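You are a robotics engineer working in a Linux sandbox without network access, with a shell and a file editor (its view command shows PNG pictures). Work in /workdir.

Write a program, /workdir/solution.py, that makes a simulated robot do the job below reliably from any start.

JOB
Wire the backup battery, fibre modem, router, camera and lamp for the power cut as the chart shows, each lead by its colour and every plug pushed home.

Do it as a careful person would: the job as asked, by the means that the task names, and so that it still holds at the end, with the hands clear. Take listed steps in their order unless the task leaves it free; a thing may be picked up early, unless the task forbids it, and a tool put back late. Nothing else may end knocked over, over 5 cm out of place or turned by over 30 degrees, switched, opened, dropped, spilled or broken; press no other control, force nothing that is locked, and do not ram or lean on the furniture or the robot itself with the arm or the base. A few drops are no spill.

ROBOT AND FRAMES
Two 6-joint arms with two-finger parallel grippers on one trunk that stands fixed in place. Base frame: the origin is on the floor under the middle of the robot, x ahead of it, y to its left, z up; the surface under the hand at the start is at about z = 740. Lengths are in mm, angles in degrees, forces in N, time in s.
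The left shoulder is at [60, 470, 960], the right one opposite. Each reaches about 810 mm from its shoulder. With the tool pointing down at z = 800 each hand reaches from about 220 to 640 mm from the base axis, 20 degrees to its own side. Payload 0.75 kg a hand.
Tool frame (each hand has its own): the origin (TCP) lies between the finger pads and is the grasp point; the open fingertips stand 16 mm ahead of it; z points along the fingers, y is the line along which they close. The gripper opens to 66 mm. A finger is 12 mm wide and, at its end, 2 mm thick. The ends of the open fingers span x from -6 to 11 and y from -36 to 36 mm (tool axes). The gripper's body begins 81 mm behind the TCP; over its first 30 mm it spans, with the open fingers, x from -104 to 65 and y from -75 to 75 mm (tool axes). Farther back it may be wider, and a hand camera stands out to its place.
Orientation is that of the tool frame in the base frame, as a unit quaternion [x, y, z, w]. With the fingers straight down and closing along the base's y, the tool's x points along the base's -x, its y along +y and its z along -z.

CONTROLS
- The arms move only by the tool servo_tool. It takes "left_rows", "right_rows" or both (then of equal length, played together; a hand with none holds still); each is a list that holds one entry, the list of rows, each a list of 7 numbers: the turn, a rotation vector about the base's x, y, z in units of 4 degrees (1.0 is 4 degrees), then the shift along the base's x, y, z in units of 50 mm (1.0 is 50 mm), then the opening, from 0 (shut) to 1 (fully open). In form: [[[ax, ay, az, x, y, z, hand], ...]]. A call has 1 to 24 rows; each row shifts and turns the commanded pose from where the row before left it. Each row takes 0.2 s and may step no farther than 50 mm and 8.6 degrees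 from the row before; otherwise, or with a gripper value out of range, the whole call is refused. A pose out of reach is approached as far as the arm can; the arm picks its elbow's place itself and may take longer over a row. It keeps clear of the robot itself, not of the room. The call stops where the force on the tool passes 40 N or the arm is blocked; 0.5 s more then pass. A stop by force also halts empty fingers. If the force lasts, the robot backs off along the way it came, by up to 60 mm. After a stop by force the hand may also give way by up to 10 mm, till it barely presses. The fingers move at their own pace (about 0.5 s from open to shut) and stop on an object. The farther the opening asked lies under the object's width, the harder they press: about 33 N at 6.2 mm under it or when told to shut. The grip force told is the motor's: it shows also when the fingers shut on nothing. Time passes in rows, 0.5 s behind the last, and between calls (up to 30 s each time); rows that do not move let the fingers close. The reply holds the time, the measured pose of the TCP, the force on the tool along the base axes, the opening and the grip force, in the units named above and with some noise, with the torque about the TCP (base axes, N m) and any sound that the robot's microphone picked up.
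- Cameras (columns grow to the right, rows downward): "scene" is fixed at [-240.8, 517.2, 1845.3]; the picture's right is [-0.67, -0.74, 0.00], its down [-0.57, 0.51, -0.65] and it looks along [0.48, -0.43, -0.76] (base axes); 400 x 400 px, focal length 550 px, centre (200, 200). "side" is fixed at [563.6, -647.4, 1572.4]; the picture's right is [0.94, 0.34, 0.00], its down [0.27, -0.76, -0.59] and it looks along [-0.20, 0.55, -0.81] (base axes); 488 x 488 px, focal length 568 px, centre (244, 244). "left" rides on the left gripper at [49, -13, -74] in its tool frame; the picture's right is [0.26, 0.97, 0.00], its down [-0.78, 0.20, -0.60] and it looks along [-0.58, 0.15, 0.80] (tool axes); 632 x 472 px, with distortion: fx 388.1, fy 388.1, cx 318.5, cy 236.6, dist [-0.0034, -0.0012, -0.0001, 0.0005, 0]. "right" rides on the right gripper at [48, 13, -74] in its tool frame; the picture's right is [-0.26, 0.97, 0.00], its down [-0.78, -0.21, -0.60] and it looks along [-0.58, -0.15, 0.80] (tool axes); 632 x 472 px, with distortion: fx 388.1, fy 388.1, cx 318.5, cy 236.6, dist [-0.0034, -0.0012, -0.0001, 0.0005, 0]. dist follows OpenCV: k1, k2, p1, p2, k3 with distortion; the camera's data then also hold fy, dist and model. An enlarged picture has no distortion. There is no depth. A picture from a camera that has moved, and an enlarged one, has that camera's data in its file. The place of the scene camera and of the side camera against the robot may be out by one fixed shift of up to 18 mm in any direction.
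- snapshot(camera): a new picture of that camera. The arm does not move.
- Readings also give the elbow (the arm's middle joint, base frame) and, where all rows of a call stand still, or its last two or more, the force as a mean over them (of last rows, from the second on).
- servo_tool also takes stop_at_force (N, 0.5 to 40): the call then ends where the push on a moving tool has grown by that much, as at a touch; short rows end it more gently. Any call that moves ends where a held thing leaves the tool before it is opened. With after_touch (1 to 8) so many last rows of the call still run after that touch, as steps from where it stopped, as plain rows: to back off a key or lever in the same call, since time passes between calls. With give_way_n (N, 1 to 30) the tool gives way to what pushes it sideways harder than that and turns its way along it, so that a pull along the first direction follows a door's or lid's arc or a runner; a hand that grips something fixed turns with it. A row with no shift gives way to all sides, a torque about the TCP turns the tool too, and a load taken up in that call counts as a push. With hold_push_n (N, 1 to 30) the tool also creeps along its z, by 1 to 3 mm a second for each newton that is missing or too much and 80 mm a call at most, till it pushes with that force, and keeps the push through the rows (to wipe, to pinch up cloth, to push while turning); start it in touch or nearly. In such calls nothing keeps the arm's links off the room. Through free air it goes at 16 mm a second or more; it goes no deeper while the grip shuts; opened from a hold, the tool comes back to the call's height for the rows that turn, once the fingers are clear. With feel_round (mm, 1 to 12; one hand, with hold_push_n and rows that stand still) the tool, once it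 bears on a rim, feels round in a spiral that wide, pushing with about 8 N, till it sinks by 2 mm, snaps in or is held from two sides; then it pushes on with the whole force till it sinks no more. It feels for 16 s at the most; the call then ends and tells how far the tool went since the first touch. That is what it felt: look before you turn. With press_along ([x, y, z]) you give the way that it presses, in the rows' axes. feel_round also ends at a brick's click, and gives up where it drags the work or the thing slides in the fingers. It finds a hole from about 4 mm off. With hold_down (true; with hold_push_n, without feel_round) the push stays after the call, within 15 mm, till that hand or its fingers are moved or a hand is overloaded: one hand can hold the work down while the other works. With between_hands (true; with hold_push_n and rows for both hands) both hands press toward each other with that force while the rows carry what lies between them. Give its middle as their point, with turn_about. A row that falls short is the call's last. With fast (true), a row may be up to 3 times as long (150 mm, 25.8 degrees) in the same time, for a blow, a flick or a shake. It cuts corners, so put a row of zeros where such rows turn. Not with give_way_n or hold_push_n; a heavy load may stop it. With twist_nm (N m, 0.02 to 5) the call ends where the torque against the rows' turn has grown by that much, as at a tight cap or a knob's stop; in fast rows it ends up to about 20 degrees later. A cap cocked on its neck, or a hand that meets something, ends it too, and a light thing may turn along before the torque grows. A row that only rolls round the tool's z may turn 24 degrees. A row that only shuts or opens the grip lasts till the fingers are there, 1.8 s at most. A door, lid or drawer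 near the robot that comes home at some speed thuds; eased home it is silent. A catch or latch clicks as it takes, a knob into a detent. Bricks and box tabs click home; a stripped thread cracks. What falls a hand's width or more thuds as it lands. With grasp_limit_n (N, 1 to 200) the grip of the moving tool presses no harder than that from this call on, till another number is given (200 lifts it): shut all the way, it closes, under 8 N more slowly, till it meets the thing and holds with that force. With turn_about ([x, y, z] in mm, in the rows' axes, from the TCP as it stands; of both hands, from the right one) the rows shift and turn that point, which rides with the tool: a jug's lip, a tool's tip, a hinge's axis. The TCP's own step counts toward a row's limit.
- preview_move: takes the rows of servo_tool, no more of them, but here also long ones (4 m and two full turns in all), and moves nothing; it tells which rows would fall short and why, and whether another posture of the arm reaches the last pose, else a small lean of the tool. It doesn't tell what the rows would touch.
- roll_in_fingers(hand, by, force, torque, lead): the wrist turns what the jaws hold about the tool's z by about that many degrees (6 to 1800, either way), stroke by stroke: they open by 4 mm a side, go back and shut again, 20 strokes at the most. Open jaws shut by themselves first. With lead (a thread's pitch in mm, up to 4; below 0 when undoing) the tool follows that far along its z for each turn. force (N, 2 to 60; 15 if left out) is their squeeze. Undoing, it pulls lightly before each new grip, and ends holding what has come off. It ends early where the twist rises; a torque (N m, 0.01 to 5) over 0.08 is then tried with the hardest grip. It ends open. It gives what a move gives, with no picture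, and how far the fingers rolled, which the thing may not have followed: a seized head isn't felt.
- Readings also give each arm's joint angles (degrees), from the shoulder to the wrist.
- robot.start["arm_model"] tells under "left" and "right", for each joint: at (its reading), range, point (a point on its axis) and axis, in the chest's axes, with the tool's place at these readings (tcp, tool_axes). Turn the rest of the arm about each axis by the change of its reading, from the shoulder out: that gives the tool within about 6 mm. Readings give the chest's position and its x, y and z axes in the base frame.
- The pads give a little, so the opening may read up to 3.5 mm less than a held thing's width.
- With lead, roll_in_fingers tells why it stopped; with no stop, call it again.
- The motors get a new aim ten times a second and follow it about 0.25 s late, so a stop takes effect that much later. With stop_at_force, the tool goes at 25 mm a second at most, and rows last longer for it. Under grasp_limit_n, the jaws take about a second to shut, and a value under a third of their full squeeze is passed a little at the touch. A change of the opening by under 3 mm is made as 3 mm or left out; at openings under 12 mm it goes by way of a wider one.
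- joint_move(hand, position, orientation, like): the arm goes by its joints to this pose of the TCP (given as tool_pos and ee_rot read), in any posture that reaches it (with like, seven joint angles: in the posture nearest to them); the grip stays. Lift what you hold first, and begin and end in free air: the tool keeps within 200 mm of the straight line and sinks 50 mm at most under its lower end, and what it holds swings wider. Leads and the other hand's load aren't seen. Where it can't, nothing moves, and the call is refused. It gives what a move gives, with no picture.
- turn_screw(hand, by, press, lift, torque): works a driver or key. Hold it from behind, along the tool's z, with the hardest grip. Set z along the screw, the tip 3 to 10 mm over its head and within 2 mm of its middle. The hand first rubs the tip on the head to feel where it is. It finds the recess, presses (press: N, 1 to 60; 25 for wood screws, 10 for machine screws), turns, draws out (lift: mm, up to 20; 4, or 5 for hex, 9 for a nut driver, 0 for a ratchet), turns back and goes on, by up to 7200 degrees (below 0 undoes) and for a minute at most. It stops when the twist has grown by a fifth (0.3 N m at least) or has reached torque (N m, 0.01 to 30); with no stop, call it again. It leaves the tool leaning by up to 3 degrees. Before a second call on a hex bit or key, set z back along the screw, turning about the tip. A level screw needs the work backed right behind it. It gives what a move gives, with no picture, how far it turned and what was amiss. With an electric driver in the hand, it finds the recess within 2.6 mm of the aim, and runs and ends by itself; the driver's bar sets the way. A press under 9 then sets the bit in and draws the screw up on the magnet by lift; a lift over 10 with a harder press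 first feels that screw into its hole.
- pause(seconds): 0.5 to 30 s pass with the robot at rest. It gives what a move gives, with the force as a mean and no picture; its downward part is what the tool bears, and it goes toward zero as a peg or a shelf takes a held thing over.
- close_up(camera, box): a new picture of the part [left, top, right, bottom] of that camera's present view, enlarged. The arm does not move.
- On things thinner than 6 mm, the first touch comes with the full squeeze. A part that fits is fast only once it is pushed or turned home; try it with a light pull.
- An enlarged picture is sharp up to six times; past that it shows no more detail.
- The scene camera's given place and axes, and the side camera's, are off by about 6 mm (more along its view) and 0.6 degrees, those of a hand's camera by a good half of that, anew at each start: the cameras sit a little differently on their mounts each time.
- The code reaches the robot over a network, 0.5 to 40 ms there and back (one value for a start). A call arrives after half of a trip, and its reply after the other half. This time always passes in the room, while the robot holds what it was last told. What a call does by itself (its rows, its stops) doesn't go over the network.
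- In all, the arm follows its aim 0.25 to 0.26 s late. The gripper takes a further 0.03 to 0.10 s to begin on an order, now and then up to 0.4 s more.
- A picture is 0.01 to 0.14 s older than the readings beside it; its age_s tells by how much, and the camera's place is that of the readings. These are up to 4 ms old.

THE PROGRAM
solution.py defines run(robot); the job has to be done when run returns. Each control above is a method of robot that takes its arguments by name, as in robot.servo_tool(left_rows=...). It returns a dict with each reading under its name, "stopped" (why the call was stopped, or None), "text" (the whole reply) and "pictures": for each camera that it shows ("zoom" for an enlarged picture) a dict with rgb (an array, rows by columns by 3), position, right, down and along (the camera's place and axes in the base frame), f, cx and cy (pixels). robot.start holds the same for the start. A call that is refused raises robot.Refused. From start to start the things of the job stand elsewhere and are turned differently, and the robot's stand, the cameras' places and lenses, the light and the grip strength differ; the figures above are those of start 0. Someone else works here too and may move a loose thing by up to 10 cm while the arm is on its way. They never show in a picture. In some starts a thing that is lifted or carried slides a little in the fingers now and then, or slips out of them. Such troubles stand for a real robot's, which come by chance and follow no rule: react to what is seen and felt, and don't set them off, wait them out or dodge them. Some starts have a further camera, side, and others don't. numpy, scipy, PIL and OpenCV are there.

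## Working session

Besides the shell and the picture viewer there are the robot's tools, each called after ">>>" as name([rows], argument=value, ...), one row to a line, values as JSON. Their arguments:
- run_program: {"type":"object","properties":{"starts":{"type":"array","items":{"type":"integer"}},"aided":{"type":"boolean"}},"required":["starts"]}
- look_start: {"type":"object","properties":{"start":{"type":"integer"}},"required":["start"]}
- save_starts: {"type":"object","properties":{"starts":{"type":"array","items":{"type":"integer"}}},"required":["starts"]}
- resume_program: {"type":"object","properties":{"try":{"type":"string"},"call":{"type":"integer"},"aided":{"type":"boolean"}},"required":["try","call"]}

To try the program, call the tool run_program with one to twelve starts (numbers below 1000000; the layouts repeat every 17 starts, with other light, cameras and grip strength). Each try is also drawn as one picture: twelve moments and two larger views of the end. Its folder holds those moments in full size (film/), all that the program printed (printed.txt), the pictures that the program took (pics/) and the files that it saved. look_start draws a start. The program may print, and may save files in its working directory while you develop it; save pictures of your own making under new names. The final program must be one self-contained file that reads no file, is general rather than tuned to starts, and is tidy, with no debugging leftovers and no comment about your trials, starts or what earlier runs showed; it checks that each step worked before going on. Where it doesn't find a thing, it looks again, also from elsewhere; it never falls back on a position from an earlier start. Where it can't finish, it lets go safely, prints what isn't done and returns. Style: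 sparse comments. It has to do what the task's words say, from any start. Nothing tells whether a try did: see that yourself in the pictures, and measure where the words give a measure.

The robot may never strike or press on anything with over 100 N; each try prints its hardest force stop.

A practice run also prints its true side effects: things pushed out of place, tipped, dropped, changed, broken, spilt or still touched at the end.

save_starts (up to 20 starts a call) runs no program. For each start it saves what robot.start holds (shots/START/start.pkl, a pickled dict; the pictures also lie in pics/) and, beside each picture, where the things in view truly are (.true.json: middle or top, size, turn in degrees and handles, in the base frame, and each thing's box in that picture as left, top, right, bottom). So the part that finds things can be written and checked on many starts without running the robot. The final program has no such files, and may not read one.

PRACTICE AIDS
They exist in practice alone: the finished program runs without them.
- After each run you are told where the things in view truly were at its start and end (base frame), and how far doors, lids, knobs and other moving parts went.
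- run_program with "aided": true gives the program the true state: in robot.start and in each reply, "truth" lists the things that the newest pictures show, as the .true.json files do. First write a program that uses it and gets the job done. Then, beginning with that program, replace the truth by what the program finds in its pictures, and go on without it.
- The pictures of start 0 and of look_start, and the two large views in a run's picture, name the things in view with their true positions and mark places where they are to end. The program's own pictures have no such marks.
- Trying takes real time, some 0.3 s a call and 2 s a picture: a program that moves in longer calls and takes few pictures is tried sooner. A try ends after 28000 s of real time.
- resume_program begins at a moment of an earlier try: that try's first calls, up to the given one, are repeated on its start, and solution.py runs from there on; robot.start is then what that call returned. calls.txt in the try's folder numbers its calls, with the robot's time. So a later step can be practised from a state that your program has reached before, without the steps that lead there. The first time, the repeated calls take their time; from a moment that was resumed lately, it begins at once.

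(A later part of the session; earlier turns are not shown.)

```bash
cd /workdir && cat src/a_base.py src/b_arm.py
```

```text
"""Wires the backup battery, fibre modem, router, camera and lamp as the chart shows.

Lengths are in mm. Board frame: the origin is on the table under the middle of the
devices' front faces, x leads into the sockets, y runs left along the board, z is up.
"""
import itertools
from collections import Counter, namedtuple

import cv2
import numpy as np
from scipy.optimize import least_squares, minimize
from scipy.spatial.transform import Rotation

UP = np.array([0., 0., 1.])
NOMINAL_TABLE = 740.
SOCKET_HEIGHT = 40.

# y of the middle, width, depth, height, and the grey of the case and of its lettering
Device = namedtuple('Device', 'y width depth height shade ink')
DEVICES = {
    'FIBRE': Device(318, 100, 80, 68, .95, 0),
    'ROUTER': Device(158, 155, 100, 68, .12, 1),
    'BACKUP': Device(-42, 195, 105, 91, .55, 1),
    'CAMERA': Device(-217, 94, 75, 68, .95, 0),
    'LAMP': Device(-335, 70, 70, 68, .75, 0),
}
Socket = namedtuple('Socket', 'device label y kind colour')
SOCKETS = [
    Socket('FIBRE', 'LAN', 23, 'network', 'yellow'),
    Socket('FIBRE', '9V', -23, 'barrel', 'red'),
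    Socket('ROUTER', 'WAN', 46, 'network', 'yellow'),
    Socket('ROUTER', '12V', 0, 'barrel', 'black'),
    Socket('ROUTER', 'LAN', -46, 'network', 'blue'),
    Socket('BACKUP', '9V', 69, 'barrel', 'red'),
    Socket('BACKUP', '12V', 23, 'barrel', 'black'),
    Socket('BACKUP', 'USB A', -23, 'usb-a', 'white'),
    Socket('BACKUP', 'USB B', -69, 'usb-a', 'green'),
    Socket('CAMERA', 'LAN', 23, 'network', 'blue'),
    Socket('CAMERA', '5V', -23, 'usb-c', 'white'),
    Socket('LAMP', '5V', 0, 'usb-c', 'green'),
]
# body and metal tip as length, width, height; the socket's mouth as width, height
Kind = namedtuple('Kind', 'body tip mouth round')
KINDS = {
    'network': Kind((23, 14, 12), (14, 11.7, 8), (12.7, 9), False),
    'barrel': Kind((24, 12, 12), (10, 5.5, 5.5), (6.5, 6.5), True),
    'usb-a': Kind((23, 17, 10), (10, 12, 4.5), (13, 5.5), False),
    'usb-c': Kind((21, 13, 9), (7, 8.3, 2.6), (9.3, 3.6), False),
}
LEAD_LENGTHS = {'yellow': 390, 'red': 522, 'black': 429, 'blue': 558, 'white': 426, 'green': 475}


def place_of(socket):
    return DEVICES[socket.device].y + socket.y


def mate_of(socket):
    return next(other for other in SOCKETS if other.colour == socket.colour and other != socket)


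class Trouble(Exception):
    """A step did not work."""


def turn(vector):
    return Rotation.from_rotvec(vector).as_matrix()


def turn_between(start, end):
    return Rotation.from_matrix(end @ start.T).as_rotvec()


def turn_about(axis, angle):
    x, y, z = axis
    cross = np.array([[0, -z, y], [z, 0, -x], [-y, x, 0]])
    return np.eye(3) + np.sin(angle) * cross + (1 - np.cos(angle)) * cross @ cross


def angle_about(axis, a, b):
    return np.arctan2(np.linalg.det([axis, a, b]), a @ b - (axis @ a) * (axis @ b))


def heading(yaw, pitch=0., roll=0.):
    """Axes whose x points toward yaw, raised by pitch, and rolled about the level line (degrees)."""
    yaw, pitch, roll = np.radians([yaw, pitch, roll])
    return turn_about(UP, yaw) @ turn_about((1, 0, 0), roll) @ turn_about((0, 1, 0), -pitch)


def hand_axes(yaw, pitch, roll=0.):
    """Fingers down, then raised toward yaw by pitch; the camera looks toward yaw."""
    return heading(yaw, pitch, roll) * [-1, 1, -1]


def folded(roll):
    """A roll within 90 degrees either way; a plug looks the same after half a turn."""
    return (roll + 90) % 180 - 90


def unit(vector):
    return np.asarray(vector) / np.linalg.norm(vector)


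class Pose:
    def __init__(self, p, R):
        self.p, self.R = np.asarray(p, float), R

    def __matmul__(self, other):
        return Pose(self(other.p), self.R @ other.R)

    def __call__(self, points):
        return np.asarray(points) @ self.R.T + self.p

    def local(self, points):
        return (np.asarray(points) - self.p) @ self.R

    def inverse(self):
        return Pose(-self.p @ self.R, self.R.T)

    def shifted(self, step):
        return Pose(self.p + step, self.R)

    def varied(self, change):
        """Shifted along and turned about its own axes (mm, degrees)."""
        return self @ Pose(change[:3], turn(np.radians(change[3:])))

    def toward(self, other, share):
        return Pose(self.p + share * (other.p - self.p), turn(share * turn_between(self.R, other.R)) @ self.R)

    @property
    def yaw(self):
        return np.degrees(np.arctan2(self.R[1, 0], self.R[0, 0]))


JOINTS = [0, 1, 3, 4, 5, 6]
FRICTION = np.radians([.25, .55, .4, .15, .08, .3])
STIFFNESS = np.array([64., 280, 260, 45, 120, 10])
USUAL_SAG, SAG_SPREAD = np.radians([[0, .6, -.9, 0, 0, 0], [1, 1.8, 3.5, 2.7, 2.5, 3.3]])
FULL_OPENING = 66.
MOST_LAG = 68.
# how large the errors tend to be: joint offsets, joint flex under weight, the camera's shift and turn, the shoulder's shift
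ARM_ERRORS = np.r_[[3.] * 6, [.001, .3, .3, .5, .5, .001], [6.] * 3, [.4] * 3, [1.5] * 3]


class Arm:
    """One arm, commanded in joint space so that offsets, sag and friction can be made up for."""

    def __init__(self, robot, side):
        self.robot, self.side = robot, side
        self.sign = 1 if side == 'left' else -1
        start = robot.start
        model, chest = start['arm_model'][side], np.array(start['chest position'])
        self.zero = np.radians(model['at'])[JOINTS]
        self.limits = np.radians(model['range'])[JOINTS]
        self.points = np.array(model['point'])[JOINTS] + chest
        self.axes = np.array([unit(model['axis'][j]) for j in JOINTS])
        self.tool_zero = Pose(model['tcp'] + chest, Rotation.from_matrix(np.array(model['tool_axes']).T).as_matrix())
        self.heard_snap = self.heard_pop = self.stopped = False
        self.read(start)
        picture = start['pictures'][side]
        axes = Rotation.from_matrix(np.transpose([picture[name] for name in ('right', 'down', 'along')])).as_matrix()
        self.rated_mount = self.chain(self.q)[0].inverse() @ Pose(picture['position'], axes)
        self.lens, self.picture_size = lens_of(picture), np.array(picture['rgb'].shape[1::-1])
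        self.set_errors(np.zeros(len(ARM_ERRORS)))
        self.command, self.sag, self.opening = self.q.copy(), np.zeros(6), min(self.width, FULL_OPENING)
        self.load = np.zeros((0, 3))

    def set_errors(self, errors):
        self.errors, self.offset, self.flex = errors, np.radians(errors[:6]), np.radians(errors[6:12]) / 300
        self.mount, self.shoulder_shift = self.rated_mount.varied(errors[12:18]), errors[18:]

    def chain(self, q):
        """The tool's pose and Jacobian."""
        R, t, axes, points = np.eye(3), np.zeros(3), [], []
        for axis, point, angle in zip(self.axes, self.points, q - self.zero):
            axes.append(R @ axis)
            points.append(R @ point + t)
            R = R @ turn_about(axis, angle)
            t = points[-1] - R @ point
        tool = Pose(t, R) @ self.tool_zero
        return tool, np.vstack([np.cross(axes, tool.p - points).T, np.transpose(axes)])

    def solve(self, pose):
        """Joint readings that put the tool at a pose, with the wrist bent down if it can be; None if out of reach."""
        a, (shoulder, elbow, wrist) = self.axes, self.points[[1, 2, 4]]
        reach = pose(self.tool_zero.local(wrist)) - shoulder - self.shoulder_shift
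        upper, fore, fingers = shoulder - elbow, wrist - elbow, self.tool_zero.R[:, 2]
        cosine = (upper @ upper + fore @ fore - reach @ reach) / (2 * np.linalg.norm(upper) * np.linalg.norm(fore))
        if abs(cosine) > .995:
            return None
        bend, along = angle_about(a[2], upper, fore), a[3] * np.sign(a[3] @ fore)
        t0 = angle_about(a[0], wrist - shoulder, reach)
        t2 = np.sign(bend) * np.arccos(cosine) - bend
        t1 = angle_about(a[1], turn_about(a[2], t2) @ fore - upper, turn_about(a[0], -t0) @ reach)
        rest = (turn_about(a[0], t0) @ turn_about(a[1], t1) @ turn_about(a[2], t2)).T @ pose.R @ self.tool_zero.R.T
        tilt = angle_about(a[4], along, fingers)
        for way in (np.sign(tilt), -np.sign(tilt)):
            t4 = way * np.arccos(np.clip(along @ rest @ fingers, -1, 1)) - tilt
            t3 = angle_about(a[3], turn_about(a[4], t4) @ fingers, rest @ fingers)
            t5 = angle_about(a[5], a[4], (turn_about(a[3], t3) @ turn_about(a[4], t4)).T @ rest @ a[4])
            q = (self.zero + [t0, t1, t2, t3, t4, t5] - self.offset + np.pi) % (2 * np.pi) - np.pi
            if abs(q[3]) < np.radians(140):
                return q

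    def slack(self, pose):
        """How many degrees a pose keeps from the joints' limits and from a straight elbow or wrist."""
        q = self.solve(pose)
        if q is None:
            return -90.
        room = np.degrees(np.minimum(q - self.limits[:, 0], self.limits[:, 1] - q))
        _, _, elbow, twist, wrist, _ = np.degrees(q)
        if wrist < 0:
            return min(room.min() - 2, 166 - elbow, -5 - wrist, wrist + 35, 40 - abs(twist), 3)
        return min(room.min() - 2, 158 - elbow, elbow - 20, wrist - 6, 140 - abs(twist))

    def long_way_round(self, start, end):
        """Whether the wrist's limit makes it turn against the short way between two poses."""
        halfway = self.chain((self.solve(start) + self.solve(end)) / 2)[0]
        return np.linalg.norm(turn_between(halfway.R, start.toward(end, .5).R)) > np.pi / 2

    def read(self, reply):
        q = np.radians(reply[self.side + '_joint angles'])[JOINTS]
        tool, jacobian = self.chain(q)
        told = Rotation.from_quat(reply[self.side + '_ee_rot']).as_matrix()
        weight = np.repeat([1 / .08, 1 / .0007], 3)
        miss = np.r_[reply[self.side + '_tool_pos'] - tool.p, turn_between(tool.R, told)] * weight
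        self.q = q + np.linalg.lstsq(np.vstack([jacobian * weight[:, None], np.eye(6) / .001]), np.r_[miss, np.zeros(6)])[0]
        sounds = reply.get('text', '').partition('heard:')[2]
        self.force, self.width = np.array(reply[self.side + '_wrist_force']), reply[self.side + '_gripper_width']
        self.heard_snap |= 'snap' in sounds
        self.heard_pop |= 'pop' in sounds

    def tool(self, q=None, levers=None):
        """Where the tool truly is at these joint readings."""
        q = self.q if q is None else q
        levers = self.chain(q)[1][2] if levers is None else levers
        return self.chain(q + self.offset + self.flex * levers)[0].shifted(self.shoulder_shift)

    def joints_for(self, pose):
        q = self.solve(pose)
        if q is None:
            raise Trouble('a pose is out of reach')
        tool, jacobian = self.tool(q), self.chain(q + self.offset)[1]
        return q + np.linalg.lstsq(jacobian, np.r_[pose.p - tool.p, turn_between(tool.R, pose.R)], rcond=1e-5)[0]

    def between(self, start, end, step):
        """Joint angles after start up to end, in steps that fit a row."""
        a, b = self.chain(start)[0], self.chain(end)[0]
        count = int(1 + max(np.linalg.norm(b.p - a.p) / step, np.degrees(np.abs(end - start).sum()) / 16,
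                            np.degrees(np.linalg.norm(turn_between(a.R, b.R))) / 6.5))
        return [start + (end - start) * k / count for k in range(1, count + 1)]

    def route(self, poses, step=35., q=None):
        """A joint path along straight lines through the poses; awkward stretches are bridged by the joints."""
        path = [self.q if q is None else q]
        start = self.tool(path[0])
        for pose in poses:
            count = int(1 + max(np.linalg.norm(pose.p - start.p) / step, np.linalg.norm(turn_between(start.R, pose.R)) / .11))
            stops = [start.toward(pose, k / count) for k in range(1, count)]
            stops, last = [self.joints_for(stop) for stop in stops if self.slack(stop) > 0], self.joints_for(pose)
            for stop in [stop for stop in stops if np.sign(path[-1][4]) == np.sign(stop[4]) == np.sign(last[4])] + [last]:
                path += self.between(path[-1], stop, step * 1.2)
            start = pose
        return path

    def send(self, commands):
        """Plays joint commands as rows; raises Trouble if the arm was held up."""
        commands = [q for a, b in zip([self.command] + commands, commands) for q in self.between(a, b, 45)]
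        for first in range(0, len(commands), 24):
            batch = commands[first:first + 24]
            poses = [self.chain(q)[0] for q in [self.command] + batch]
            rows = np.array([[*np.degrees(turn_between(a.R, b.R)) / 4, *(b.p - a.p) / 50, self.opening / FULL_OPENING]
                             for a, b in zip(poses, poses[1:])])
            reply = self.robot.servo_tool(**{self.side + '_rows': [rows.round(9).tolist()]})
            self.read(reply)
            self.command = batch[-1]
            note(self, reply)  #D
            if reply['stopped'] or 'out of reach' in reply['text']:
                self.sag = USUAL_SAG + np.clip(self.sag - USUAL_SAG, -SAG_SPREAD / 3, SAG_SPREAD / 3)
                self.command, self.stopped = self.q + self.sag, True
                raise Trouble(f'the {self.side} arm was held up: {reply["stopped"] or "out of reach"}')

    def handy(self, pose):
        """Whether a pose is in reach without the wrist swinging round."""
        q = self.solve(pose)
        return q is not None and np.abs(q - self.q).max() < np.radians(100)

    def move(self, *poses, step=35.):
        if not all(map(self.handy, poses)):
            raise Trouble(f'the {self.side} wrist would have to swing round')
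        self.follow(self.route(poses, step))

    def follow(self, path):
        """Leads each joint by its friction the way it turns, and learns how far it sags."""
        lead, commands = self.command - self.q - self.sag, []
        for before, q in zip(path, path[1:]):
            way = np.sign(q - before) * (np.abs(q - before) > FRICTION * .05)
            lead = np.where(way, way * FRICTION, lead)
            commands.append(q + self.sag + lead)
        if len(commands) == 1:
            commands.insert(0, (self.command + commands[0]) / 2)
        self.send(commands + commands[-1:])
        moved = (self.q - path[0]) * np.sign(lead) > np.radians([.05, .05, .05, .15, .15, .2])
        self.sag = np.where(moved | (np.abs(self.q - path[0]) > .02), self.command - self.q - lead, self.sag)

    def resync(self):
        """A stop leaves the command only roughly known; in free air a move by the joints sets it exactly."""
        if self.stopped:
            q = self.q  #D
            self.command = self.q + USUAL_SAG
            pose, like = self.chain(self.command)[0], np.insert(np.degrees(self.command), 2, 0)
            self.read(self.robot.joint_move(hand=self.side, position=pose.p.tolist(), like=like.tolist(),
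                                            orientation=Rotation.from_matrix(pose.R).as_quat().tolist()))
            print('   resync', np.degrees(self.sag), np.degrees(self.command - self.q), np.degrees(self.q - q))  #D
            self.sag, self.stopped = self.command - self.q, False

    def nudge(self, step):
        """Shifts the command without turning it; the arm follows turns only in coarse steps."""
        goal, q = self.chain(self.command)[0].shifted(step), self.command
        for _ in range(4):
            tool, jacobian = self.chain(q)
            q = q + np.linalg.solve(jacobian, np.r_[goal.p - tool.p, turn_between(tool.R, goal.R)])
        self.send([q, q])

    def glide(self, point, target, direction, distances):
        """Steers a point on the tool along a line, stopping at these distances from a target. Returns the error across."""
        for distance in distances:
            error = target - self.tool()(point)
            ahead = error @ direction
            advance = np.clip(ahead - distance, .3, 2.2 + .6 * max(distance, 0))
            self.nudge(direction * advance + .7 * (error - ahead * direction))
        return np.linalg.norm(np.cross(target - self.tool()(point), direction))

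    def bend(self, point, direction, force, capped=True):
        """How far to command the joints beyond their place to press along a direction through a point on the tool.
        What the soft first joint cannot give is made up by a slight side load."""
        tool, jacobian = self.chain(self.q + self.offset)
        levers = jacobian[:3].T + np.cross(jacobian[3:].T, tool.R @ point)
        straight, sideways = (levers @ way / 1000 / STIFFNESS for way in (direction * force, np.cross(UP, direction)))
        most = MOST_LAG / max(np.linalg.norm(levers[0]), 610) if capped else np.inf
        return straight - sideways * (straight[0] - np.clip(straight[0], -most, most)) / sideways[0]

    def grip(self, opening):
        self.opening = min(opening, FULL_OPENING)
        self.send([self.command] * 3)

    def look(self):
        return View(self, self.robot.snapshot(camera=self.side)['pictures'][self.side])

    def zoom(self, points):
        """An enlarged picture that holds the points."""
        size = self.picture_size
        pixels = project(self.lens, (self.tool() @ self.mount).local(points))
        share = np.clip((np.ptp(pixels, axis=0) / size).max(), 1 / 6, 1)
        corner = np.clip((pixels.min(0) + pixels.max(0) - share * size) / 2, 0, (1 - share) * size)
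        box = np.r_[corner, corner + share * size].round(1).tolist()
        return View(self, self.robot.close_up(camera=self.side, box=box)['pictures']['zoom'])

    def aim(self, target, distance, axes, row=0.):
        """The tool pose from which the camera sees the target; row is its angle above the picture's middle."""
        ray = self.mount.R @ unit([0, np.tan(np.radians(row)), 1])
        return Pose(target - axes @ (self.mount.p + ray * distance), axes)


FINGER_OUTLINE = np.array([(-1.3, 0, 15.6), (8.4, 0, 15.6), (-1.3, 1.4, 15.6), (8.4, 1.4, 15.6),
                           (-27, 6.5, -58), (-27, 20, -58), (23, 2.5, -58), (23, 34.5, -58), (0, 30, -72)])
Lens = namedtuple('Lens', 'focal centre dist')


def lens_of(picture):
    return Lens(np.array([picture['f'], picture.get('fy', picture['f'])]),
                np.array([picture['cx'], picture['cy']]) - .5, np.array(picture.get('dist', np.zeros(5))))


def project(lens, points):
    k1, k2, p1, p2, k3 = lens.dist
    depth = np.maximum(points[..., 2], 1)
    x, y = points[..., 0] / depth, points[..., 1] / depth
    r2 = np.minimum(x * x + y * y, 3)
    gain = 1 + r2 * (k1 + r2 * (k2 + r2 * k3))
    bent = np.stack([x * gain + 2 * p1 * x * y + p2 * (r2 + 2 * x * x), y * gain + 2 * p2 * x * y + p1 * (r2 + 2 * y * y)], -1)
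    return bent * lens.focal + lens.centre


def like_wood(rgb):
    red, green, blue = np.moveaxis(rgb + 8., -1, 0)
    return (red > 1.3 * green) & (red < 2.3 * green) & (green > 1.25 * blue)


class View:
    """A hand camera's picture with the joint readings that it was taken at."""

    def __init__(self, arm, picture):
        self.arm, self.q, self.rgb = arm, arm.q.copy(), np.ascontiguousarray(picture['rgb'])
        self.lens, self.width, self.levers = lens_of(picture), arm.width, arm.chain(self.q)[1][2]
        self.grey = cv2.cvtColor(self.rgb, cv2.COLOR_RGB2GRAY).astype(np.float32)
        self.wood = np.median(np.r_[self.rgb[like_wood(self.rgb), 0], 80.])
        self.call = getattr(arm.robot, 'calls', 0)  #D
        self.update()

    def update(self):
        self.tool = self.arm.tool(self.q, self.levers)
        self.camera = self.tool @ self.arm.mount

    def pixels(self, points):
        return project(self.lens, self.camera.local(points))

    def sample(self, image, points, outside=0):
        where = self.pixels(points).astype(np.float32)
        return cv2.remap(image, where, None, cv2.INTER_LINEAR, borderValue=outside)

    def scale(self, point, direction):
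        """Pixels per mm along a direction."""
        return np.linalg.norm(self.pixels(point + direction) - self.pixels(point))

    def finger_mask(self, margin, sides=(1, -1)):
        """The pixels that the fingers cover, with a margin in mm; side 1 is the finger next to the camera."""
        mask = np.zeros(self.grey.shape, np.uint8)
        for side in sides:
            finger = (FINGER_OUTLINE[:, None] + corners((-margin, margin) * 3) + [0, self.width / 2, 0]).reshape(-1, 3)
            pixels = project(self.lens._replace(dist=np.zeros(5)), self.arm.mount.local(finger * [1, -side * self.arm.sign, 1]))
            cv2.fillConvexPoly(mask, cv2.convexHull(pixels.round().astype(np.int32)), 1)
        return mask
```

```bash
cd /workdir && cat src/g_job.py
```

```text
SEARCH_PLACES = [(270, 150, 15), (270, 80, 15), (270, 220, 15), (330, 120, 15), (250, 20, 12), (230, 150, 5), (270, -40, 12)]
SURVEY_SHIFTS = [(0, 0), (45, 65), (-60, -45), (20, -30), (-30, 30)]
AIM_SHIFTS = [(0, .15), (0, .8), (0, -.5), (.6, .3), (-.6, .3), (0, 1.3)]
PUSH_FORCES = [1.5, 3, 5, 7, 9, *range(12, 35, 2)]
# how far ahead of its far plug and how high a lead is held while it is laid down, as shares of its length, and the pitch
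LAYING_ARC = [(.06, .97, 70), (.35, .86, 55), (.62, .66, 40), (.82, .4, 22)]
HOME_GAP = 2.2
LOOP_HEIGHT = 95
MOST_STEPS = 70


class Job:
    def __init__(self, robot):
        self.robot = robot
        self.arms = [Arm(robot, side) for side in ('left', 'right')]
        self.board, self.active = Board(self.arms), self.arms[1]
        self.planner, self.plan, self.unchecked = Planner(self.board), None, []
        self.engaged, self.touched, self.fruitless = False, False, 0

    def travel(self, arm, goal, margin=12., step=35.):
        """Moves through free air, by a detour up and away from the board if the straight way is not clear.
        An empty hand crosses the table above the loops of the plugged leads."""
        def room(tool):
            return clearance(self.board, tool, max(arm.opening, arm.width), arm.load)

        self.use(arm)
        start = arm.tool()
        margin, lowest = min(margin, room(start) - 2, room(goal) - 2), min(start.p[2], goal.p[2]) - 12
        crossing = np.linalg.norm((goal.p - start.p)[:2]) > 70 and not len(arm.load)
        for back, up in ((0, 0), (40, 10), (0, 50), (80, 30), (50, 90), (-40, 50), (110, 70), (0, 140), (90, 160)):
            detour = []
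            for pose in start, goal:
                rise = max(up, LOOP_HEIGHT - self.board.pose.local(pose(FINGERTIP))[2]) if crossing else up
                via = pose.shifted(self.board.pose.R @ [-back, 0, rise])
                detour += [via] if rise > 5 and arm.slack(via) > 0 else []
            path = arm.route(detour + [goal], step)
            if all(tool.p[2] > lowest and room(tool) > margin for tool in map(arm.tool, path)):
                return arm.follow(path)
        raise Trouble(f'no clear way for the {arm.side} arm')

    def park(self, arm):
        arm.opening, rest = FULL_OPENING, Pose([300, 350 * arm.sign, NOMINAL_TABLE + 240], hand_axes(0, 0))
        if self.board.pose is None:
            arm.move(rest)
        else:
            self.travel(arm, rest)

    def use(self, arm):
        if self.active is not arm:
            self.park(self.active)
            self.active = arm

    def find_board(self, arm):
        self.use(arm)
        for x, y, pitch in SEARCH_PLACES:
            arm.move(Pose([x, y * arm.sign, NOMINAL_TABLE + 165], hand_axes(-10 * arm.sign, pitch)))
            view = arm.look()
            if self.board.find(view):
                return view
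        raise Trouble(f'the {arm.side} camera does not find the devices')

    def calibration_poses(self, arm, count):
        """Safe poses that look at the sockets, with joint angles as different as can be."""
        random, poses = np.random.default_rng(0), []
        for y, distance, yaw, pitch, roll in random.uniform((-60, 140, -55, -10, -35), (300, 260, 55, 40, 35), (900, 5)):
            axes = self.board.pose.R @ hand_axes(yaw, pitch, roll)
            pose = arm.aim(self.board.pose([0, y * arm.sign, SOCKET_HEIGHT]), distance, axes, 6)
            sight = self.board.pose.R.T @ pose.R @ arm.mount.R[:, 2]
            if (sight[0] > .6 and sight[2] < -.25 and pose.p[1] * arm.sign > -60 and pose.p[0] > 230 and arm.slack(pose) > 8
                    and pose(hand_points(FULL_OPENING))[:, 2].min() > NOMINAL_TABLE + 50
                    and clearance(self.board, pose, FULL_OPENING) > 35):
                poses.append(pose)
        angles = np.array([arm.solve(pose) for pose in poses]) * [1.5, 2, 1.5, .7, 1.5, .7]
        chosen = [np.linalg.norm(angles - angles.mean(0), axis=1).argmin()]
        while len(chosen) < count:
            chosen.append(np.linalg.norm(angles[:, None] - angles[chosen], axis=2).min(1).argmax())
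        order = [chosen.pop(0)]
        while chosen:
            order.append(chosen.pop(np.linalg.norm(angles[chosen] - angles[order[-1]], axis=1).argmin()))
        return [poses[k] for k in order]

    def calibrate(self, arm):
        views = [self.find_board(arm)]
        for pose in self.calibration_poses(arm, 14):
            self.travel(arm, pose, 25)
            views.append(arm.look())
            self.board.observe(views[-1], 16)
            self.board.adjust()
        for view in views:
            view.update()
            self.board.observe(view, 4)
        self.board.adjust()
        print('rms', np.sqrt(np.mean(self.board.fit.fun[:-52] ** 2)) * .5, len(self.board.sightings), self.board.state)  #D

    def viewpoint(self, target, distance, arms, yaw=0., pitch=-20.):
        """The arm and pose nearest to a wish from which the camera looks down on a target."""
        options = [(abs(turned) / 10 + abs(raised) / 5 + abs(rolled) / 4 + farther * 30 + 2 * (arm is not self.active), arm,
                    arm.aim(target, distance * (1 + farther), hand_axes(yaw + turned, pitch + raised, rolled)))
                   for turned in (0, -15, 15, -30, 30, -50, 50, -90, 90) for raised in (0, 10, 20, 32)
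                   for rolled in (0, -15, 15) for farther in (0, .25) for arm in arms]
        best = np.inf, None, None
        for cost, arm, pose in sorted(options, key=lambda option: option[0]):
            if cost >= best[0]:
                break
            slack = arm.slack(pose)
            if (slack > 2 and cost + max(0, 12 - slack) < best[0] and clearance(self.board, pose, FULL_OPENING) > 12
                    and pose(hand_points(FULL_OPENING))[:, 2].min() > self.board.pose.p[2] + 55):
                best = cost + max(0, 12 - slack), arm, pose
        return best[1:] if best[1] else None

    def look_from(self, station, points=None):
        """Takes a picture from a viewpoint, enlarged to the points if there are any."""
        if station is None:
            raise Trouble('a place cannot be looked at')
        arm, pose = station
        self.use(arm)
        arm.opening = FULL_OPENING
        self.travel(arm, pose, step=42)
        arm.resync()
        return arm.look() if points is None else arm.zoom(points)

    def survey(self, shift):
        """Maps the table in front of the board."""
        def order(station):
            arm, pose = station
            return (0, abs(pose.p[1])) if arm is self.active else (1, -abs(pose.p[1]))

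        targets = [self.board.pose([shift[0] - 125, y + shift[1], 0]) for y in range(-410, 401, 135)]
        stations = sorted(filter(None, (self.viewpoint(target, 270, self.arms) for target in targets)), key=order)
        grid = self.board.pose(zone_grid(0))
        whole, nearest = np.full(grid.shape[:2], UNSEEN, np.int8), np.full(grid.shape[:2], np.inf)
        for station in stations:
            view = self.look_from(station)
            labels, distance = label_table(view, self.board), np.linalg.norm(grid - view.camera.p, axis=-1)
            better = (labels != UNSEEN) & (distance < nearest)
            whole[better], nearest[better] = labels[better], distance[better]
        self.planner.labels = whole
        show_map(self)  #D

    def inspect(self, plan):
        """Looks at a plug from close above, if need be from several sides. Returns the picture and the plug."""
        arm, expected = plan.arm, plan.plug
        best, plug = None, expected._replace(score=.33)
        free = [socket for socket in (plan.socket, mate_of(plan.socket)) if socket not in self.board.filled]
        kinds = dict.fromkeys(socket.kind for socket in free)
        for turned, arms in ((0, [arm]), (70, [arm]), (-70, [arm]), (0, self.arms)):
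            station = self.viewpoint(expected.pose([-12, 0, 0]), 160, arms, expected.pose.yaw + plan.hold.flip + turned)
            if station and plug.score < .55:
                view = self.look_from(station, expected.pose(corners((-58, 32, -35, 35, 0, 0))))
                found = find_plugs(label_table(view, self.board, 2.5), plug.colour, self.board)
                guesses = [near for near in found if np.linalg.norm(near.pose.p - expected.pose.p) < 30][:1] + [expected]
                for kind, guess in itertools.product(kinds, guesses):
                    if plug.score < .8:
                        fitted = fit_lying(view, resting(guess, kind=kind), LYING_SPREAD, (6, *FIT_REACHES))
                        if fitted.score > plug.score + (.05 if kind == plug.kind else .12):
                            best, plug = view, fitted
        if best is None:
            raise Trouble(f'the {plug.colour} plug is no longer where it was')
        labels = label_table(best, self.board)
        self.planner.labels = np.where(labels == UNSEEN, self.planner.labels, labels)
        return best, plug

    def revise(self, plug):
        plan = self.planner.revised(self.plan, plug)
        if plan is None:
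            raise Trouble(f'there is no room to take the {plug.colour} plug')
        self.plan = plan
        print('PLAN', self.robot.calls, self.plan.socket, round(self.plan.cost), self.plan.arm.side, tuple(self.plan.hold), self.plan.spot and self.board.pose.local(self.plan.spot.p), *([self.board.pose.local(self.plan.foot.p), 'LAY'] if self.plan.foot else []))  #D
        if abs(plug.roll) > ASKEW: print('   ROLL', round(plug.roll), plan.release and round(plan.release.roll))  #D

    def hover(self, plan, above):
        """Brings the open fingers over a plug and measures it from there as well."""
        arm, plug = plan.arm, plan.plug
        arm.opening = opening_for(plug.kind, plan.hold)
        self.travel(arm, backed_off(grasp_pose(plug, plan.hold), 30))
        close = arm.zoom(plug.pose(corners((-KINDS[plug.kind].body[0] - 14, 12, -13, 13, -10, 10))))
        seen = fit_lying(close, plug, HOVER_SPREAD, FIT_REACHES)
        if seen.score < .25:
            raise Trouble(f'the {plug.colour} plug is not where it was')
        if abs(folded(seen.roll - plug.roll)) > ASKEW:
            plug = resting(plug, roll=seen.roll)
        views, doubt = ([above, close], 1) if above.arm is arm else ([close], [1, 1, .35, 1, 1, 1])
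        plug = fit_rolled(views, plug, HOVER_SPREAD * doubt, FIT_REACHES)
        return plug if plug.score > .25 else seen

    def close_on(self, plan):
        """Goes down round a plug and shuts. Returns the plug's pose in the tool's frame."""
        arm, plug, tool = plan.arm, plan.plug, grasp_pose(plan.plug, plan.hold)
        self.engaged = self.touched = True
        arm.move(backed_off(tool, 21))
        arm.glide(FINGERTIP, tool(FINGERTIP), tool.R[:, 2], (15, 10, 6, 3.5, 1.5, 0))
        print('   at grasp', tool.local(arm.tool()(FINGERTIP)) - FINGERTIP, np.degrees(turn_between(tool.R, arm.tool().R)))  #D
        arm.grip(0)
        width = held_width(plug.kind, plan.hold)
        print('   grip', arm.width, width)  #D
        if not max(width - 2.9, 1.2) < arm.width < width + 1.5:
            raise Trouble(f'the fingers did not shut on the sides of the {plug.colour} plug')
        lying = arm.tool().inverse() @ plug.pose
        forward, across = unit(lying.R[:, 0] * [1, 0, 1]), np.array([0, np.sign(lying.R[1, 1]), 0])
        in_hand = Pose(lying.p * [1, 0, 1], np.transpose([forward, across, np.cross(forward, across)]))
        arm.load = in_hand(corners((0, KINDS[plug.kind].tip[0], -6, 6, -4, 4)))
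        return in_hand

    def pick(self, plan):
        arm, plug, hold = plan.arm, plan.plug, plan.hold
        in_hand = self.close_on(plan)
        print('   plug at', self.board.pose.local(plug.pose.p), 'in hand', in_hand.p)  #D
        if plan.spot is None and arm.width > held_width(plug.kind, hold):
            self.planner.strikes[plug.colour] = MOST_STRIKES
            raise Trouble(f'the {plug.colour} plug lies askew')
        drawn = arm.tool().shifted(UP * 2 - heading(plug.pose.yaw)[:, 0] * (hold.back + 20))
        if self.planner.covered(plug, hold) and arm.slack(drawn) > 0 and clearance(self.board, drawn, arm.width) > 2:
            print('   DRAWN')  #D
            arm.move(drawn, step=10)
        raised = backed_off(arm.tool(), 30)
        arm.move(raised, raised.shifted(UP * 30), step=15)
        return in_hand

    def dangle(self, arm, in_hand, point, yaw, pitch, step):
        """Moves as near as can be to a wish for where a held plug's cable starts to hang and how the plug points."""
        changes = itertools.product((0, 30, -30), range(0, 330, 20),
                                    (0, -15, 15, -30, 30, -50, 50, -80, 80), (0, -15, 15, -30, 30, 45))
        for dx, dy, turned, raised in sorted(changes, key=lambda change: np.abs(change) @ (1 / np.array([8, 12, 3, 10]))):
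            cable = self.board.pose @ Pose(np.add(point, [dx, dy * arm.sign, 0]), heading(yaw + turned, pitch + raised))
            tool = cable @ Pose([50, 0, 0], np.eye(3)) @ in_hand.inverse()
            if arm.slack(tool) > 7 and clearance(self.board, tool, arm.width) > 20:
                print('   dangle', np.round(point), round(yaw), pitch, (dx, dy, turned, raised))  #D
                return self.travel(arm, tool, step=step)
        raise Trouble(f'the {arm.side} arm cannot lift the lead clear')

    def lay_out(self, plan, in_hand):
        """Draws a lead up and out from under all others, and lays it on top of them without a twist."""
        arm, length = plan.arm, LEAD_LENGTHS[plan.plug.colour] - 45
        start, foot, spot = (self.board.pose.inverse() @ pose for pose in (plan.plug.pose, plan.foot, plan.spot))
        below, inward = np.array([np.clip(start.p[0] - 30, -190, -140), start.p[1], 0]), -90 * arm.sign
        for height, share, pitch in ((170, .15, 20), (length - 90, .4, 45), (length + 50, .6, 60)):
            yaw = np.clip(start.yaw, -90, 90) * (1 - share) + inward * share
            self.dangle(arm, in_hand, below + UP * height, yaw, pitch, 20)
        self.dangle(arm, in_hand, foot.p + UP * (length + 45), inward, 70, 15)
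        self.robot.pause(seconds=4)
        way = spot.p - foot.p
        for ahead, height, pitch in LAYING_ARC:
            point = foot.p + unit(way) * min(ahead * length, np.linalg.norm(way) + 20) + UP * height * length
            self.dangle(arm, in_hand, point, inward, pitch, 14)

    def carry(self, plan, in_hand):
        """Carries a plug toward its socket, over the other leads as far as its cable allows."""
        arm, mate = plan.arm, mate_of(plan.socket)
        start, gate = arm.tool(), gate_pose(arm, self.board.mouth(plan.socket), in_hand)
        for share in (.1, .5, .9):
            tool = start.toward(gate, share)
            tail = tool(in_hand([-35, 0, 0])) - self.board.mouth(mate)([-35, 0, 0])
            room = np.sqrt(max((LEAD_LENGTHS[plan.plug.colour] - 105) ** 2 - tail[:2] @ tail[:2], 0))
            tool = tool.shifted(UP * max((min(room, 130) if mate in self.board.filled else 60) - tail[2], 0))
            if arm.slack(tool) > 3 and clearance(self.board, tool, arm.width, arm.load) > 15:
                self.travel(arm, tool, step=25)

    def let_go(self, arm):
        arm.grip(max(arm.opening, arm.width + 14))
        arm.load, self.engaged, tool = np.zeros((0, 3)), False, arm.tool()
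        for away in (backed_off(tool, 38), backed_off(tool, 25), tool.shifted(UP * 30)):
            if arm.handy(away) and arm.slack(away) > 0:
                return arm.move(away, step=14)

    def lay_down(self, plan):
        arm, tool = plan.arm, grasp_pose(plan.plug._replace(pose=plan.spot, roll=0), plan.release)
        self.travel(arm, backed_off(tool, 30).shifted(UP * 30), step=25)
        arm.move(backed_off(tool, 21), step=15)
        arm.glide(FINGERTIP, tool(FINGERTIP), tool.R[:, 2], (13, 7, 3, .5))
        self.let_go(arm)

    def free_hand(self):
        """After a failed step, lays down what is carried and takes the fingers clear."""
        arm = self.active
        depth, _, height = self.board.pose.local(arm.tool()(FINGERTIP))
        if self.plan and len(arm.load) and arm.width > 1.2 and depth < -35 and height > 12:
            plans = (self.planner.put_at([self.plan], spot) for _, spot in self.planner.spots(self.plan.plug, self.plan.socket))
            for plan in itertools.islice(filter(None, plans), 1):
                try:
                    self.lay_down(plan)
                except Trouble as trouble:
                    print(trouble)
        if self.engaged:
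            self.let_go(arm)

    def line_up(self, plan, in_hand):
        """Brings a held plug before its socket and measures both. Returns the socket's pose and the plug's in the hand."""
        arm, mouth = plan.arm, self.board.mouth(plan.socket)
        self.travel(arm, gate_pose(arm, mouth, in_hand), step=25)
        held = plan.plug._replace(pose=arm.tool() @ in_hand)
        view = arm.zoom(np.vstack([held.pose(corners((-36, 10, -12, 12, -9, 9))), mouth(corners((0, 0, -14, 14, -10, 12)))]))
        held = fit_held(view, held)
        print('   held', round(held.score, 2), in_hand.local(view.tool.local(held.pose.p)), np.degrees(turn_between(np.eye(3), in_hand.R.T @ view.tool.R.T @ held.pose.R)))  #D
        in_hand = view.tool.inverse() @ held.pose
        if held.score < .2 or arm.width < 5 or clearance(self.board, mouth @ in_hand.inverse(), arm.width) < -1:
            raise Trouble(f'the {held.colour} plug has slipped')
        place = match_socket(view, plan.socket, mouth, 3)
        print('   socket', None if place is None else mouth.local(place), arm.width)  #D
        return mouth if place is None else Pose(place, mouth.R), in_hand

    def approach(self, plan, mouth, in_hand):
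        """Steers a held plug's tip into the socket's mouth. Returns by how much the command leads the joints in free air."""
        arm, length, axis = plan.arm, KINDS[plan.socket.kind].tip[0], mouth.R[:, 0]
        tip, home = in_hand([length, 0, 0]), mouth @ in_hand.inverse()
        for _ in range(3):
            arm.move(home.shifted(-axis * (length + 45)), step=20)
            arm.move(home.shifted(-axis * (length + 22)), step=10)
            error = arm.glide(tip, mouth.p, axis, (15, 10, 7, 4.8, 3.2, 1.7))
            print('   settled', error, mouth.local(arm.tool()(tip)), np.degrees(turn_between(home.R, arm.tool().R)))  #D
            if error < .9:
                break
        lead = arm.command - arm.q
        arm.glide(tip, mouth.p, axis, (0, -1.5, -3))
        return lead

    def press(self, plan, mouth, in_hand, lead, force, capped=True):
        """Presses a held plug along its socket's axis, or pulls if the force is negative. Returns how deep its tip is."""
        arm, axis = plan.arm, mouth.R[:, 0]
        tip = in_hand([KINDS[plan.socket.kind].tip[0], 0, 0])
        ahead = mouth.local(arm.tool()(in_hand.p))[0] + np.sign(force)
        command = arm.joints_for((mouth @ in_hand.inverse()).shifted(axis * ahead)) + lead + arm.bend(tip, axis, force, capped)
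        arm.send([(arm.command + command) / 2, command, command] if capped else [command, arm.command])
        print('   push', force, mouth.local(arm.tool()(tip)), np.degrees(turn_between(mouth.R, (arm.tool() @ in_hand).R)), arm.force, arm.width)  #D
        return mouth.local(arm.tool()(tip))[0]

    def push_home(self, plan, mouth, in_hand, lead):
        """Pushes harder and harder till the plug is heard to snap in, then eases off. Tells whether it did."""
        arm, length = plan.arm, KINDS[plan.socket.kind].tip[0]
        arm.heard_snap = False
        try:
            for force in PUSH_FORCES:
                depth = self.press(plan, mouth, in_hand, lead, force)
                on_rim = force >= 12 and depth < .17 * length
                if arm.heard_snap or on_rim or depth > length + 3 or np.linalg.norm(arm.force) > 35:
                    break
            for more in (12, 22):
                if not arm.heard_snap and .4 * length < depth < length + 3:
                    depth = self.press(plan, mouth, in_hand, lead, force + more, capped=False)
        except Trouble as trouble:
            print(trouble)
        self.press(plan, mouth, in_hand, lead, 0)
        return arm.heard_snap

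    def pull_out(self, plan, mouth, in_hand):
        """Pulls harder and harder till the held plug is clear of its socket."""
        for force in range(4, 46, 3):
            if self.press(plan, mouth, in_hand, plan.arm.sag, -force) < -2:
                plan.arm.heard_pop = False
                return plan.arm.move((mouth @ in_hand.inverse()).shifted(mouth.R[:, 0] * -55), step=15)
        raise Trouble(f'the {plan.plug.colour} plug does not come out')

    def plug_in(self, plan, in_hand):
        """Lines a plug up and pushes it home; after each miss it is measured anew and aimed a little differently."""
        for shift in AIM_SHIFTS:
            mouth, in_hand = self.line_up(plan, in_hand)
            mouth = mouth.shifted(mouth.R @ [0, *shift])
            checkpoint(self, plan=plan, mouth=mouth, in_hand=in_hand)  #D
            self.unchecked += [plan.socket] * (plan.socket not in self.unchecked)
            if self.push_home(plan, mouth, in_hand, self.approach(plan, mouth, in_hand)):
                self.board.filled.add(plan.socket)
                return self.let_go(plan.arm)
            self.pull_out(plan, mouth, in_hand)
        raise Trouble(f'the {plan.plug.colour} plug does not go in')

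    def grip_in_socket(self, plan):
        self.use(plan.arm)
        self.board.filled.discard(plan.socket)
        self.unchecked.append(plan.socket)
        plan.arm.opening = opening_for(plan.plug.kind, plan.hold)
        self.travel(plan.arm, backed_off(grasp_pose(plan.plug, plan.hold), 35))
        return self.close_on(plan)

    def reseat(self, plug, socket):
        """Takes hold of a plug that is only part way in and pushes it on, or else plugs it in anew."""
        self.plan = plan = cheapest(self.planner.regrips(plug, socket))
        if plan is None:
            raise Trouble(f'there is no room to take the {plug.colour} plug')
        mouth, in_hand = self.board.mouth(socket), self.grip_in_socket(plan)
        if self.push_home(plan, mouth, in_hand, plan.arm.sag):
            self.board.filled.add(socket)
            return self.let_go(plan.arm)
        self.pull_out(plan, mouth, in_hand)
        self.plug_in(plan, in_hand)

    def plug_at(self, socket):
        """The plug in a socket as seen from above, or None if there is none."""
        mouth, shares = self.board.mouth(socket), []
        guesses = [Plug(0, socket.colour, socket.kind, mouth.varied(np.r_[-out, -yaw / 9, 0, 0, 0, yaw]))
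                   for out, yaw in ((0, 0), (6, 0), (0, 12), (0, -12))]
        top = strip(mouth.shifted(UP * KINDS[socket.kind].body[2] / 3), (-20, -11), (.5, 3))
        for yaw, pitch in ((0, -10), (30, 0), (-30, 0)):
            station = self.viewpoint(mouth([-12, 0, 0]), 150, self.arms, yaw, pitch)
            view = self.look_from(station, mouth(corners((-42, 12, -16, 16, -10, 10))))
            plug = guesses[0]
            for guess in guesses:
                if plug.score < .7:
                    plug = max(plug, fit_plug([view], guess, SEATED_SPREAD, (5, 3, 1.5, .8)), key=lambda fit: fit.score)
            if plug.score > .35:
                return plug
            shares.append((colourfulness(view.sample(view.rgb, top), socket.colour, view.wood) > 0).mean())
            print('   share', shares[-1])  #D
        return guesses[0] if socket in self.board.filled and np.median(shares) > .7 else None

    def check(self, socket):
        """Looks whether a socket's plug is home, and pushes it on if it stands out."""
        plug = self.plug_at(socket)
        print('   gap', plug and -self.board.mouth(socket).local(plug.pose.p)[0], socket.device, socket.label, plug and round(plug.pose.yaw - self.board.pose.yaw))  #D
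        if plug is None:
            self.board.filled.discard(socket)
        elif self.board.mouth(socket).local(plug.pose.p)[0] < -HOME_GAP:
            self.reseat(plug, socket)
        else:
            self.board.filled.add(socket)

    def take(self):
        """Takes hold of the planned plug, on the table or in its socket. Returns its pose in the tool's frame."""
        if self.plan.socket in self.board.filled:
            print('PLAN', self.robot.calls, self.plan.socket, round(self.plan.cost), self.plan.arm.side, tuple(self.plan.hold), 'UNPLUG', self.board.pose.local(self.plan.spot.p), self.board.pose.local(self.plan.foot.p))  #D
            in_hand = self.grip_in_socket(self.plan)
            self.pull_out(self.plan, self.board.mouth(self.plan.socket), in_hand)
            return in_hand
        above, plug = self.inspect(self.plan)
        for _ in range(3):
            self.revise(plug)
            plug = self.hover(self.plan, above)
            if abs(folded(plug.roll - self.plan.plug.roll)) < ASKEW:
                return self.pick(self.plan._replace(plug=plug))
        raise Trouble(f'it is not clear how the {plug.colour} plug lies')

    def next_step(self):
        """Maps the table, then takes one plug to its socket, or it or its whole lead to a better place."""
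        self.survey(SURVEY_SHIFTS[self.fruitless % len(SURVEY_SHIFTS)])
        checkpoint(self)  #D
        self.fruitless += 1
        self.plan = self.planner.next_plan()
        if self.plan is None:
            raise Trouble('no loose plug can be taken')
        in_hand, self.fruitless = self.take(), 0
        plan, colour = self.plan, self.plan.plug.colour
        if plan.foot:
            self.lay_out(plan, in_hand)
            self.lay_down(plan)
            self.planner.on_top, self.planner.strikes[colour] = colour, 0
        elif plan.spot:
            self.lay_down(plan)
        else:
            self.carry(plan, in_hand)
            self.planner.on_top = colour
            self.plug_in(plan, in_hand)
            self.planner.strikes[colour] = 0

    def wire(self):
        """Works till every plug has been seen at home with nothing touched since, or till no more headway is made."""
        for _ in range(5 * MOST_STEPS):
            complete = len(self.board.filled) == len(SOCKETS)
            weary = self.fruitless > 15 or self.planner.steps.total() >= MOST_STEPS
            if self.touched and (complete or weary or self.fruitless > 3 or any(arm.heard_pop for arm in self.arms)):
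                doubtful = self.board.filled | set(self.unchecked)
                self.unchecked = [socket for socket in SOCKETS[::self.active.sign] if socket in doubtful]
                self.touched = False
                for arm in self.arms:
                    arm.heard_pop = False
            if not self.unchecked and (complete or weary):
                return
            try:
                self.free_hand()
                self.plan = None
                if self.unchecked:
                    self.check(self.unchecked.pop(0))
                else:
                    self.next_step()
            except (Trouble, self.robot.Refused) as trouble:
                print('TROUBLE', self.robot.calls, end=' ')  #D
                print(trouble)
                self.planner.setbacks += [self.plan] if self.plan else []

    def finish(self):
        for step in (self.free_hand, lambda: self.park(self.active)):
            try:
                step()
            except (Trouble, self.robot.Refused) as trouble:
                print(trouble)
        for socket in SOCKETS:
            if socket not in self.board.filled or socket in self.unchecked:
                print(f'not done: the {socket.colour} plug for {socket.device} {socket.label}')


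def run(robot):
    job = Job(robot)
    try:
        for arm in job.arms:
            job.calibrate(arm)
    except (Trouble, robot.Refused) as trouble:
        print(f'nothing is wired: {trouble}')
        return
    pickle.dump(dict(state=job.board.state, errors=[a.errors for a in job.arms]), open('cal.pkl', 'wb'))  #D
    job.wire()
    job.finish()
```

```bash
cd /workdir && cat exp/jam.py exp/v1.py && cat dbg.py | head -80 && cat runs/032*/printed.txt 2>/dev/null | head -50; ls runs | tail -12
```

```text
def run(robot):
    import traceback
    def clock_of(run, call):
        return float([l for l in open(f'/workdir/runs/{run}/calls.txt') if l.split()[0] == str(call)][0].split()[1])
    RUN, CALL = min(CASES, key=lambda c: abs(clock_of(*c) - robot.start['clock']))
    robot = Recorder(robot); sys.stdout = open('dbg.txt', 'w', buffering=1); t = time.time()
    try:
        job, more = restore(robot, RUN, CALL)
        trial(job, more['plan'], more['mouth'], more['in_hand'])
    except Exception: print(traceback.format_exc()[-500:])
    finally: print('time', time.time() - t, robot.calls); robot.save(); sys.stdout.flush()


def peek(job, plan, mouth, in_hand):
    arm = plan.arm
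    held = plan.plug._replace(pose=arm.tool() @ in_hand)
    view = arm.zoom(np.vstack([held.pose(corners((-36, 10, -12, 12, -9, 9))), mouth(corners((0, 0, -14, 14, -10, 22)))]))
    held = fit_held(view, held)
    print('   PEEK', round(held.score, 2), 'in hand', in_hand.local(view.tool.local(held.pose.p)), np.degrees(turn_between(np.eye(3), in_hand.R.T @ view.tool.R.T @ held.pose.R)),
          'at mouth', mouth.local(held.pose.p), np.degrees(turn_between(np.eye(3), mouth.R.T @ held.pose.R)))
CASES = [('031_start52', 1419), ('031_start50', 964)]
def trial(job, plan, mouth, in_hand):
    arm = plan.arm
    lead = job.approach(plan, mouth, in_hand); arm.heard_snap = False
    peek(job, plan, mouth, in_hand)
    for force in (1.5, 3, 5, 7, 9, 12, 14, 16, 18, 20):
        job.press(plan, mouth, in_hand, lead, force)
        if force in (9, 20): peek(job, plan, mouth, in_hand)
    for shift in ((0, 1.5), (0, 3), (-1.5, 1.5), (-3, 1.5), (1.5, 1.5), (0, -1.5)):
        if arm.heard_snap: break
        print('shift', shift)
        job.press(plan, mouth.shifted(mouth.R @ [0, *shift]), in_hand, lead, 20)
    peek(job, plan, mouth, in_hand)
    job.press(plan, mouth, in_hand, lead, 0)
    peek(job, plan, mouth, in_hand)
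import pickle, time, os, sys
np.set_printoptions(precision=2, suppress=True, linewidth=190)
LOG = []
CALL_CAP = 2400


def note(arm, reply):
    extra = [l for l in reply['text'].split('\n') if not l.startswith(('left_', 'right_', 'chest', 'clock', 'stops so far')) and 'joints allow' not in l]
    if extra or reply['stopped']:
        print('  NOTE', getattr(arm.robot, 'calls', 0), reply['clock'], reply['stopped'], extra)
    LOG.append(('move', getattr(arm.robot, 'calls', 0), arm.side, arm.command.copy(), arm.q.copy(), arm.sag.copy(), arm.force.copy(), arm.width))


class Recorder:
    def __init__(self, robot):
        self.inner, self.start, self.calls, self.record, self.truth = robot, robot.start, 0, [], robot.start.get('truth')
        self.Refused = robot.Refused

    def __getattr__(self, name):
        if name.startswith('__') or name == 'inner':
        def call(**kw):
            self.calls += 1
            if self.calls > CALL_CAP: raise RuntimeError('call cap')
            reply = getattr(self.inner, name)(**kw)
            light = dict(reply)
            if 'pictures' in light:
                light['pictures'] = {k: dict({a: b for a, b in v.items() if a != 'rgb'}, png=cv2.imencode('.png', np.ascontiguousarray(v['rgb']), [cv2.IMWRITE_PNG_COMPRESSION, 1])[1]) for k, v in reply['pictures'].items()}
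            if reply.get('truth'):
                self.truth = reply['truth']
            self.record.append((self.calls, name, kw, light))
            return reply
        return call

    def save(self):
        pickle.dump(dict(start=self.start, record=self.record, log=LOG), open('log.pkl', 'wb'))
        ims = [im for f in FITS for im in f]
        for k in range(0, len(ims), 16):
            page = (ims[k:k + 16] + [np.zeros_like(ims[0])] * 16)[:16]
            cv2.imwrite(f'fits{k // 16}.jpg', np.vstack([np.hstack(page[i:i + 4]) for i in range(0, 16, 4)]))


FITS = []


def show_fit(views, plug, change, edges):
    print(f'   fit {views[-1].call} v{len(views)} {plug.colour} {plug.kind} {plug.score:.2f}', change, round(plug.roll))
    ims = []
    for v, e in zip(views, edges):
        P = plug.pose @ Pose(np.zeros(3), heading(0, 0, plug.roll)); pts, n, scale = outline(v, P, plug.kind); u = v.pixels(P(pts)); c = v.pixels(plug.pose([-13, 0, 0]))
        k = 7 / scale; M = np.array([[-k, 0, 160 + k * c[0]], [0, -k, 140 + k * c[1]]])
        im = cv2.warpAffine((255 * (v.rgb / 255.) ** .7).astype('u1')[..., ::-1].copy(), M, (320, 280), flags=cv2.INTER_LINEAR)
        for p in u @ M[:, :2].T + M[:, 2]: cv2.circle(im, tuple((p * 8).astype(int)), 5, (255, 0, 255), -1, cv2.LINE_AA, 3)
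        for p in e[2] @ M[:, :2].T + M[:, 2]: cv2.circle(im, tuple((p * 8).astype(int)), 5, (255, 255, 0), -1, cv2.LINE_AA, 3)
        cv2.putText(im, f'{v.call} {plug.kind} {plug.score:.2f}', (3, 14), 0, .5, (255, 255, 255)); ims.append(im)
    FITS.append(ims)


def checkpoint(job, **more):
    robot = job.robot
    views, job.board.sightings, fit = job.board.sightings, [], job.board.__dict__.pop('fit', None)
    job.__dict__.pop('views', None)
    state = dict(job={k: v for k, v in job.__dict__.items() if k not in ('robot', 'arms', 'board', 'planner')}, state=job.board.state, more=more, filled=job.board.filled,
                 planner=dict(labels=job.planner.labels, setbacks=job.planner.setbacks, steps=dict(job.planner.steps), strikes=dict(job.planner.strikes), on_top=job.planner.on_top),
                 arms=[{k: v for k, v in a.__dict__.items() if k != 'robot'} for a in job.arms])
    job.board.sightings = views
    pickle.dump(flatten(state, job), open(f'ck{robot.calls}.pkl', 'wb')); print('CHECKPOINT', robot.calls)


def flatten(x, job):
    if isinstance(x, Pose): return ('@Pose', x.p, x.R)
    if isinstance(x, Arm): return ('@Arm', job.arms.index(x))
    if hasattr(x, '_fields'): return ('@' + type(x).__name__, *[flatten(v, job) for v in x])
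    if isinstance(x, dict): return ('@dict', [(flatten(k, job), flatten(v, job)) for k, v in x.items()])
    if isinstance(x, set): return ('@set', [flatten(v, job) for v in x])
    if isinstance(x, (list, tuple)): return type(x)(flatten(v, job) for v in x)
    return x


def unflatten(x, job):
029_start41
029_start42
029_start43
029_start44
030_start39
031_start48
031_start49
031_start50
031_start51
031_start52
031_start53
032_start52
```

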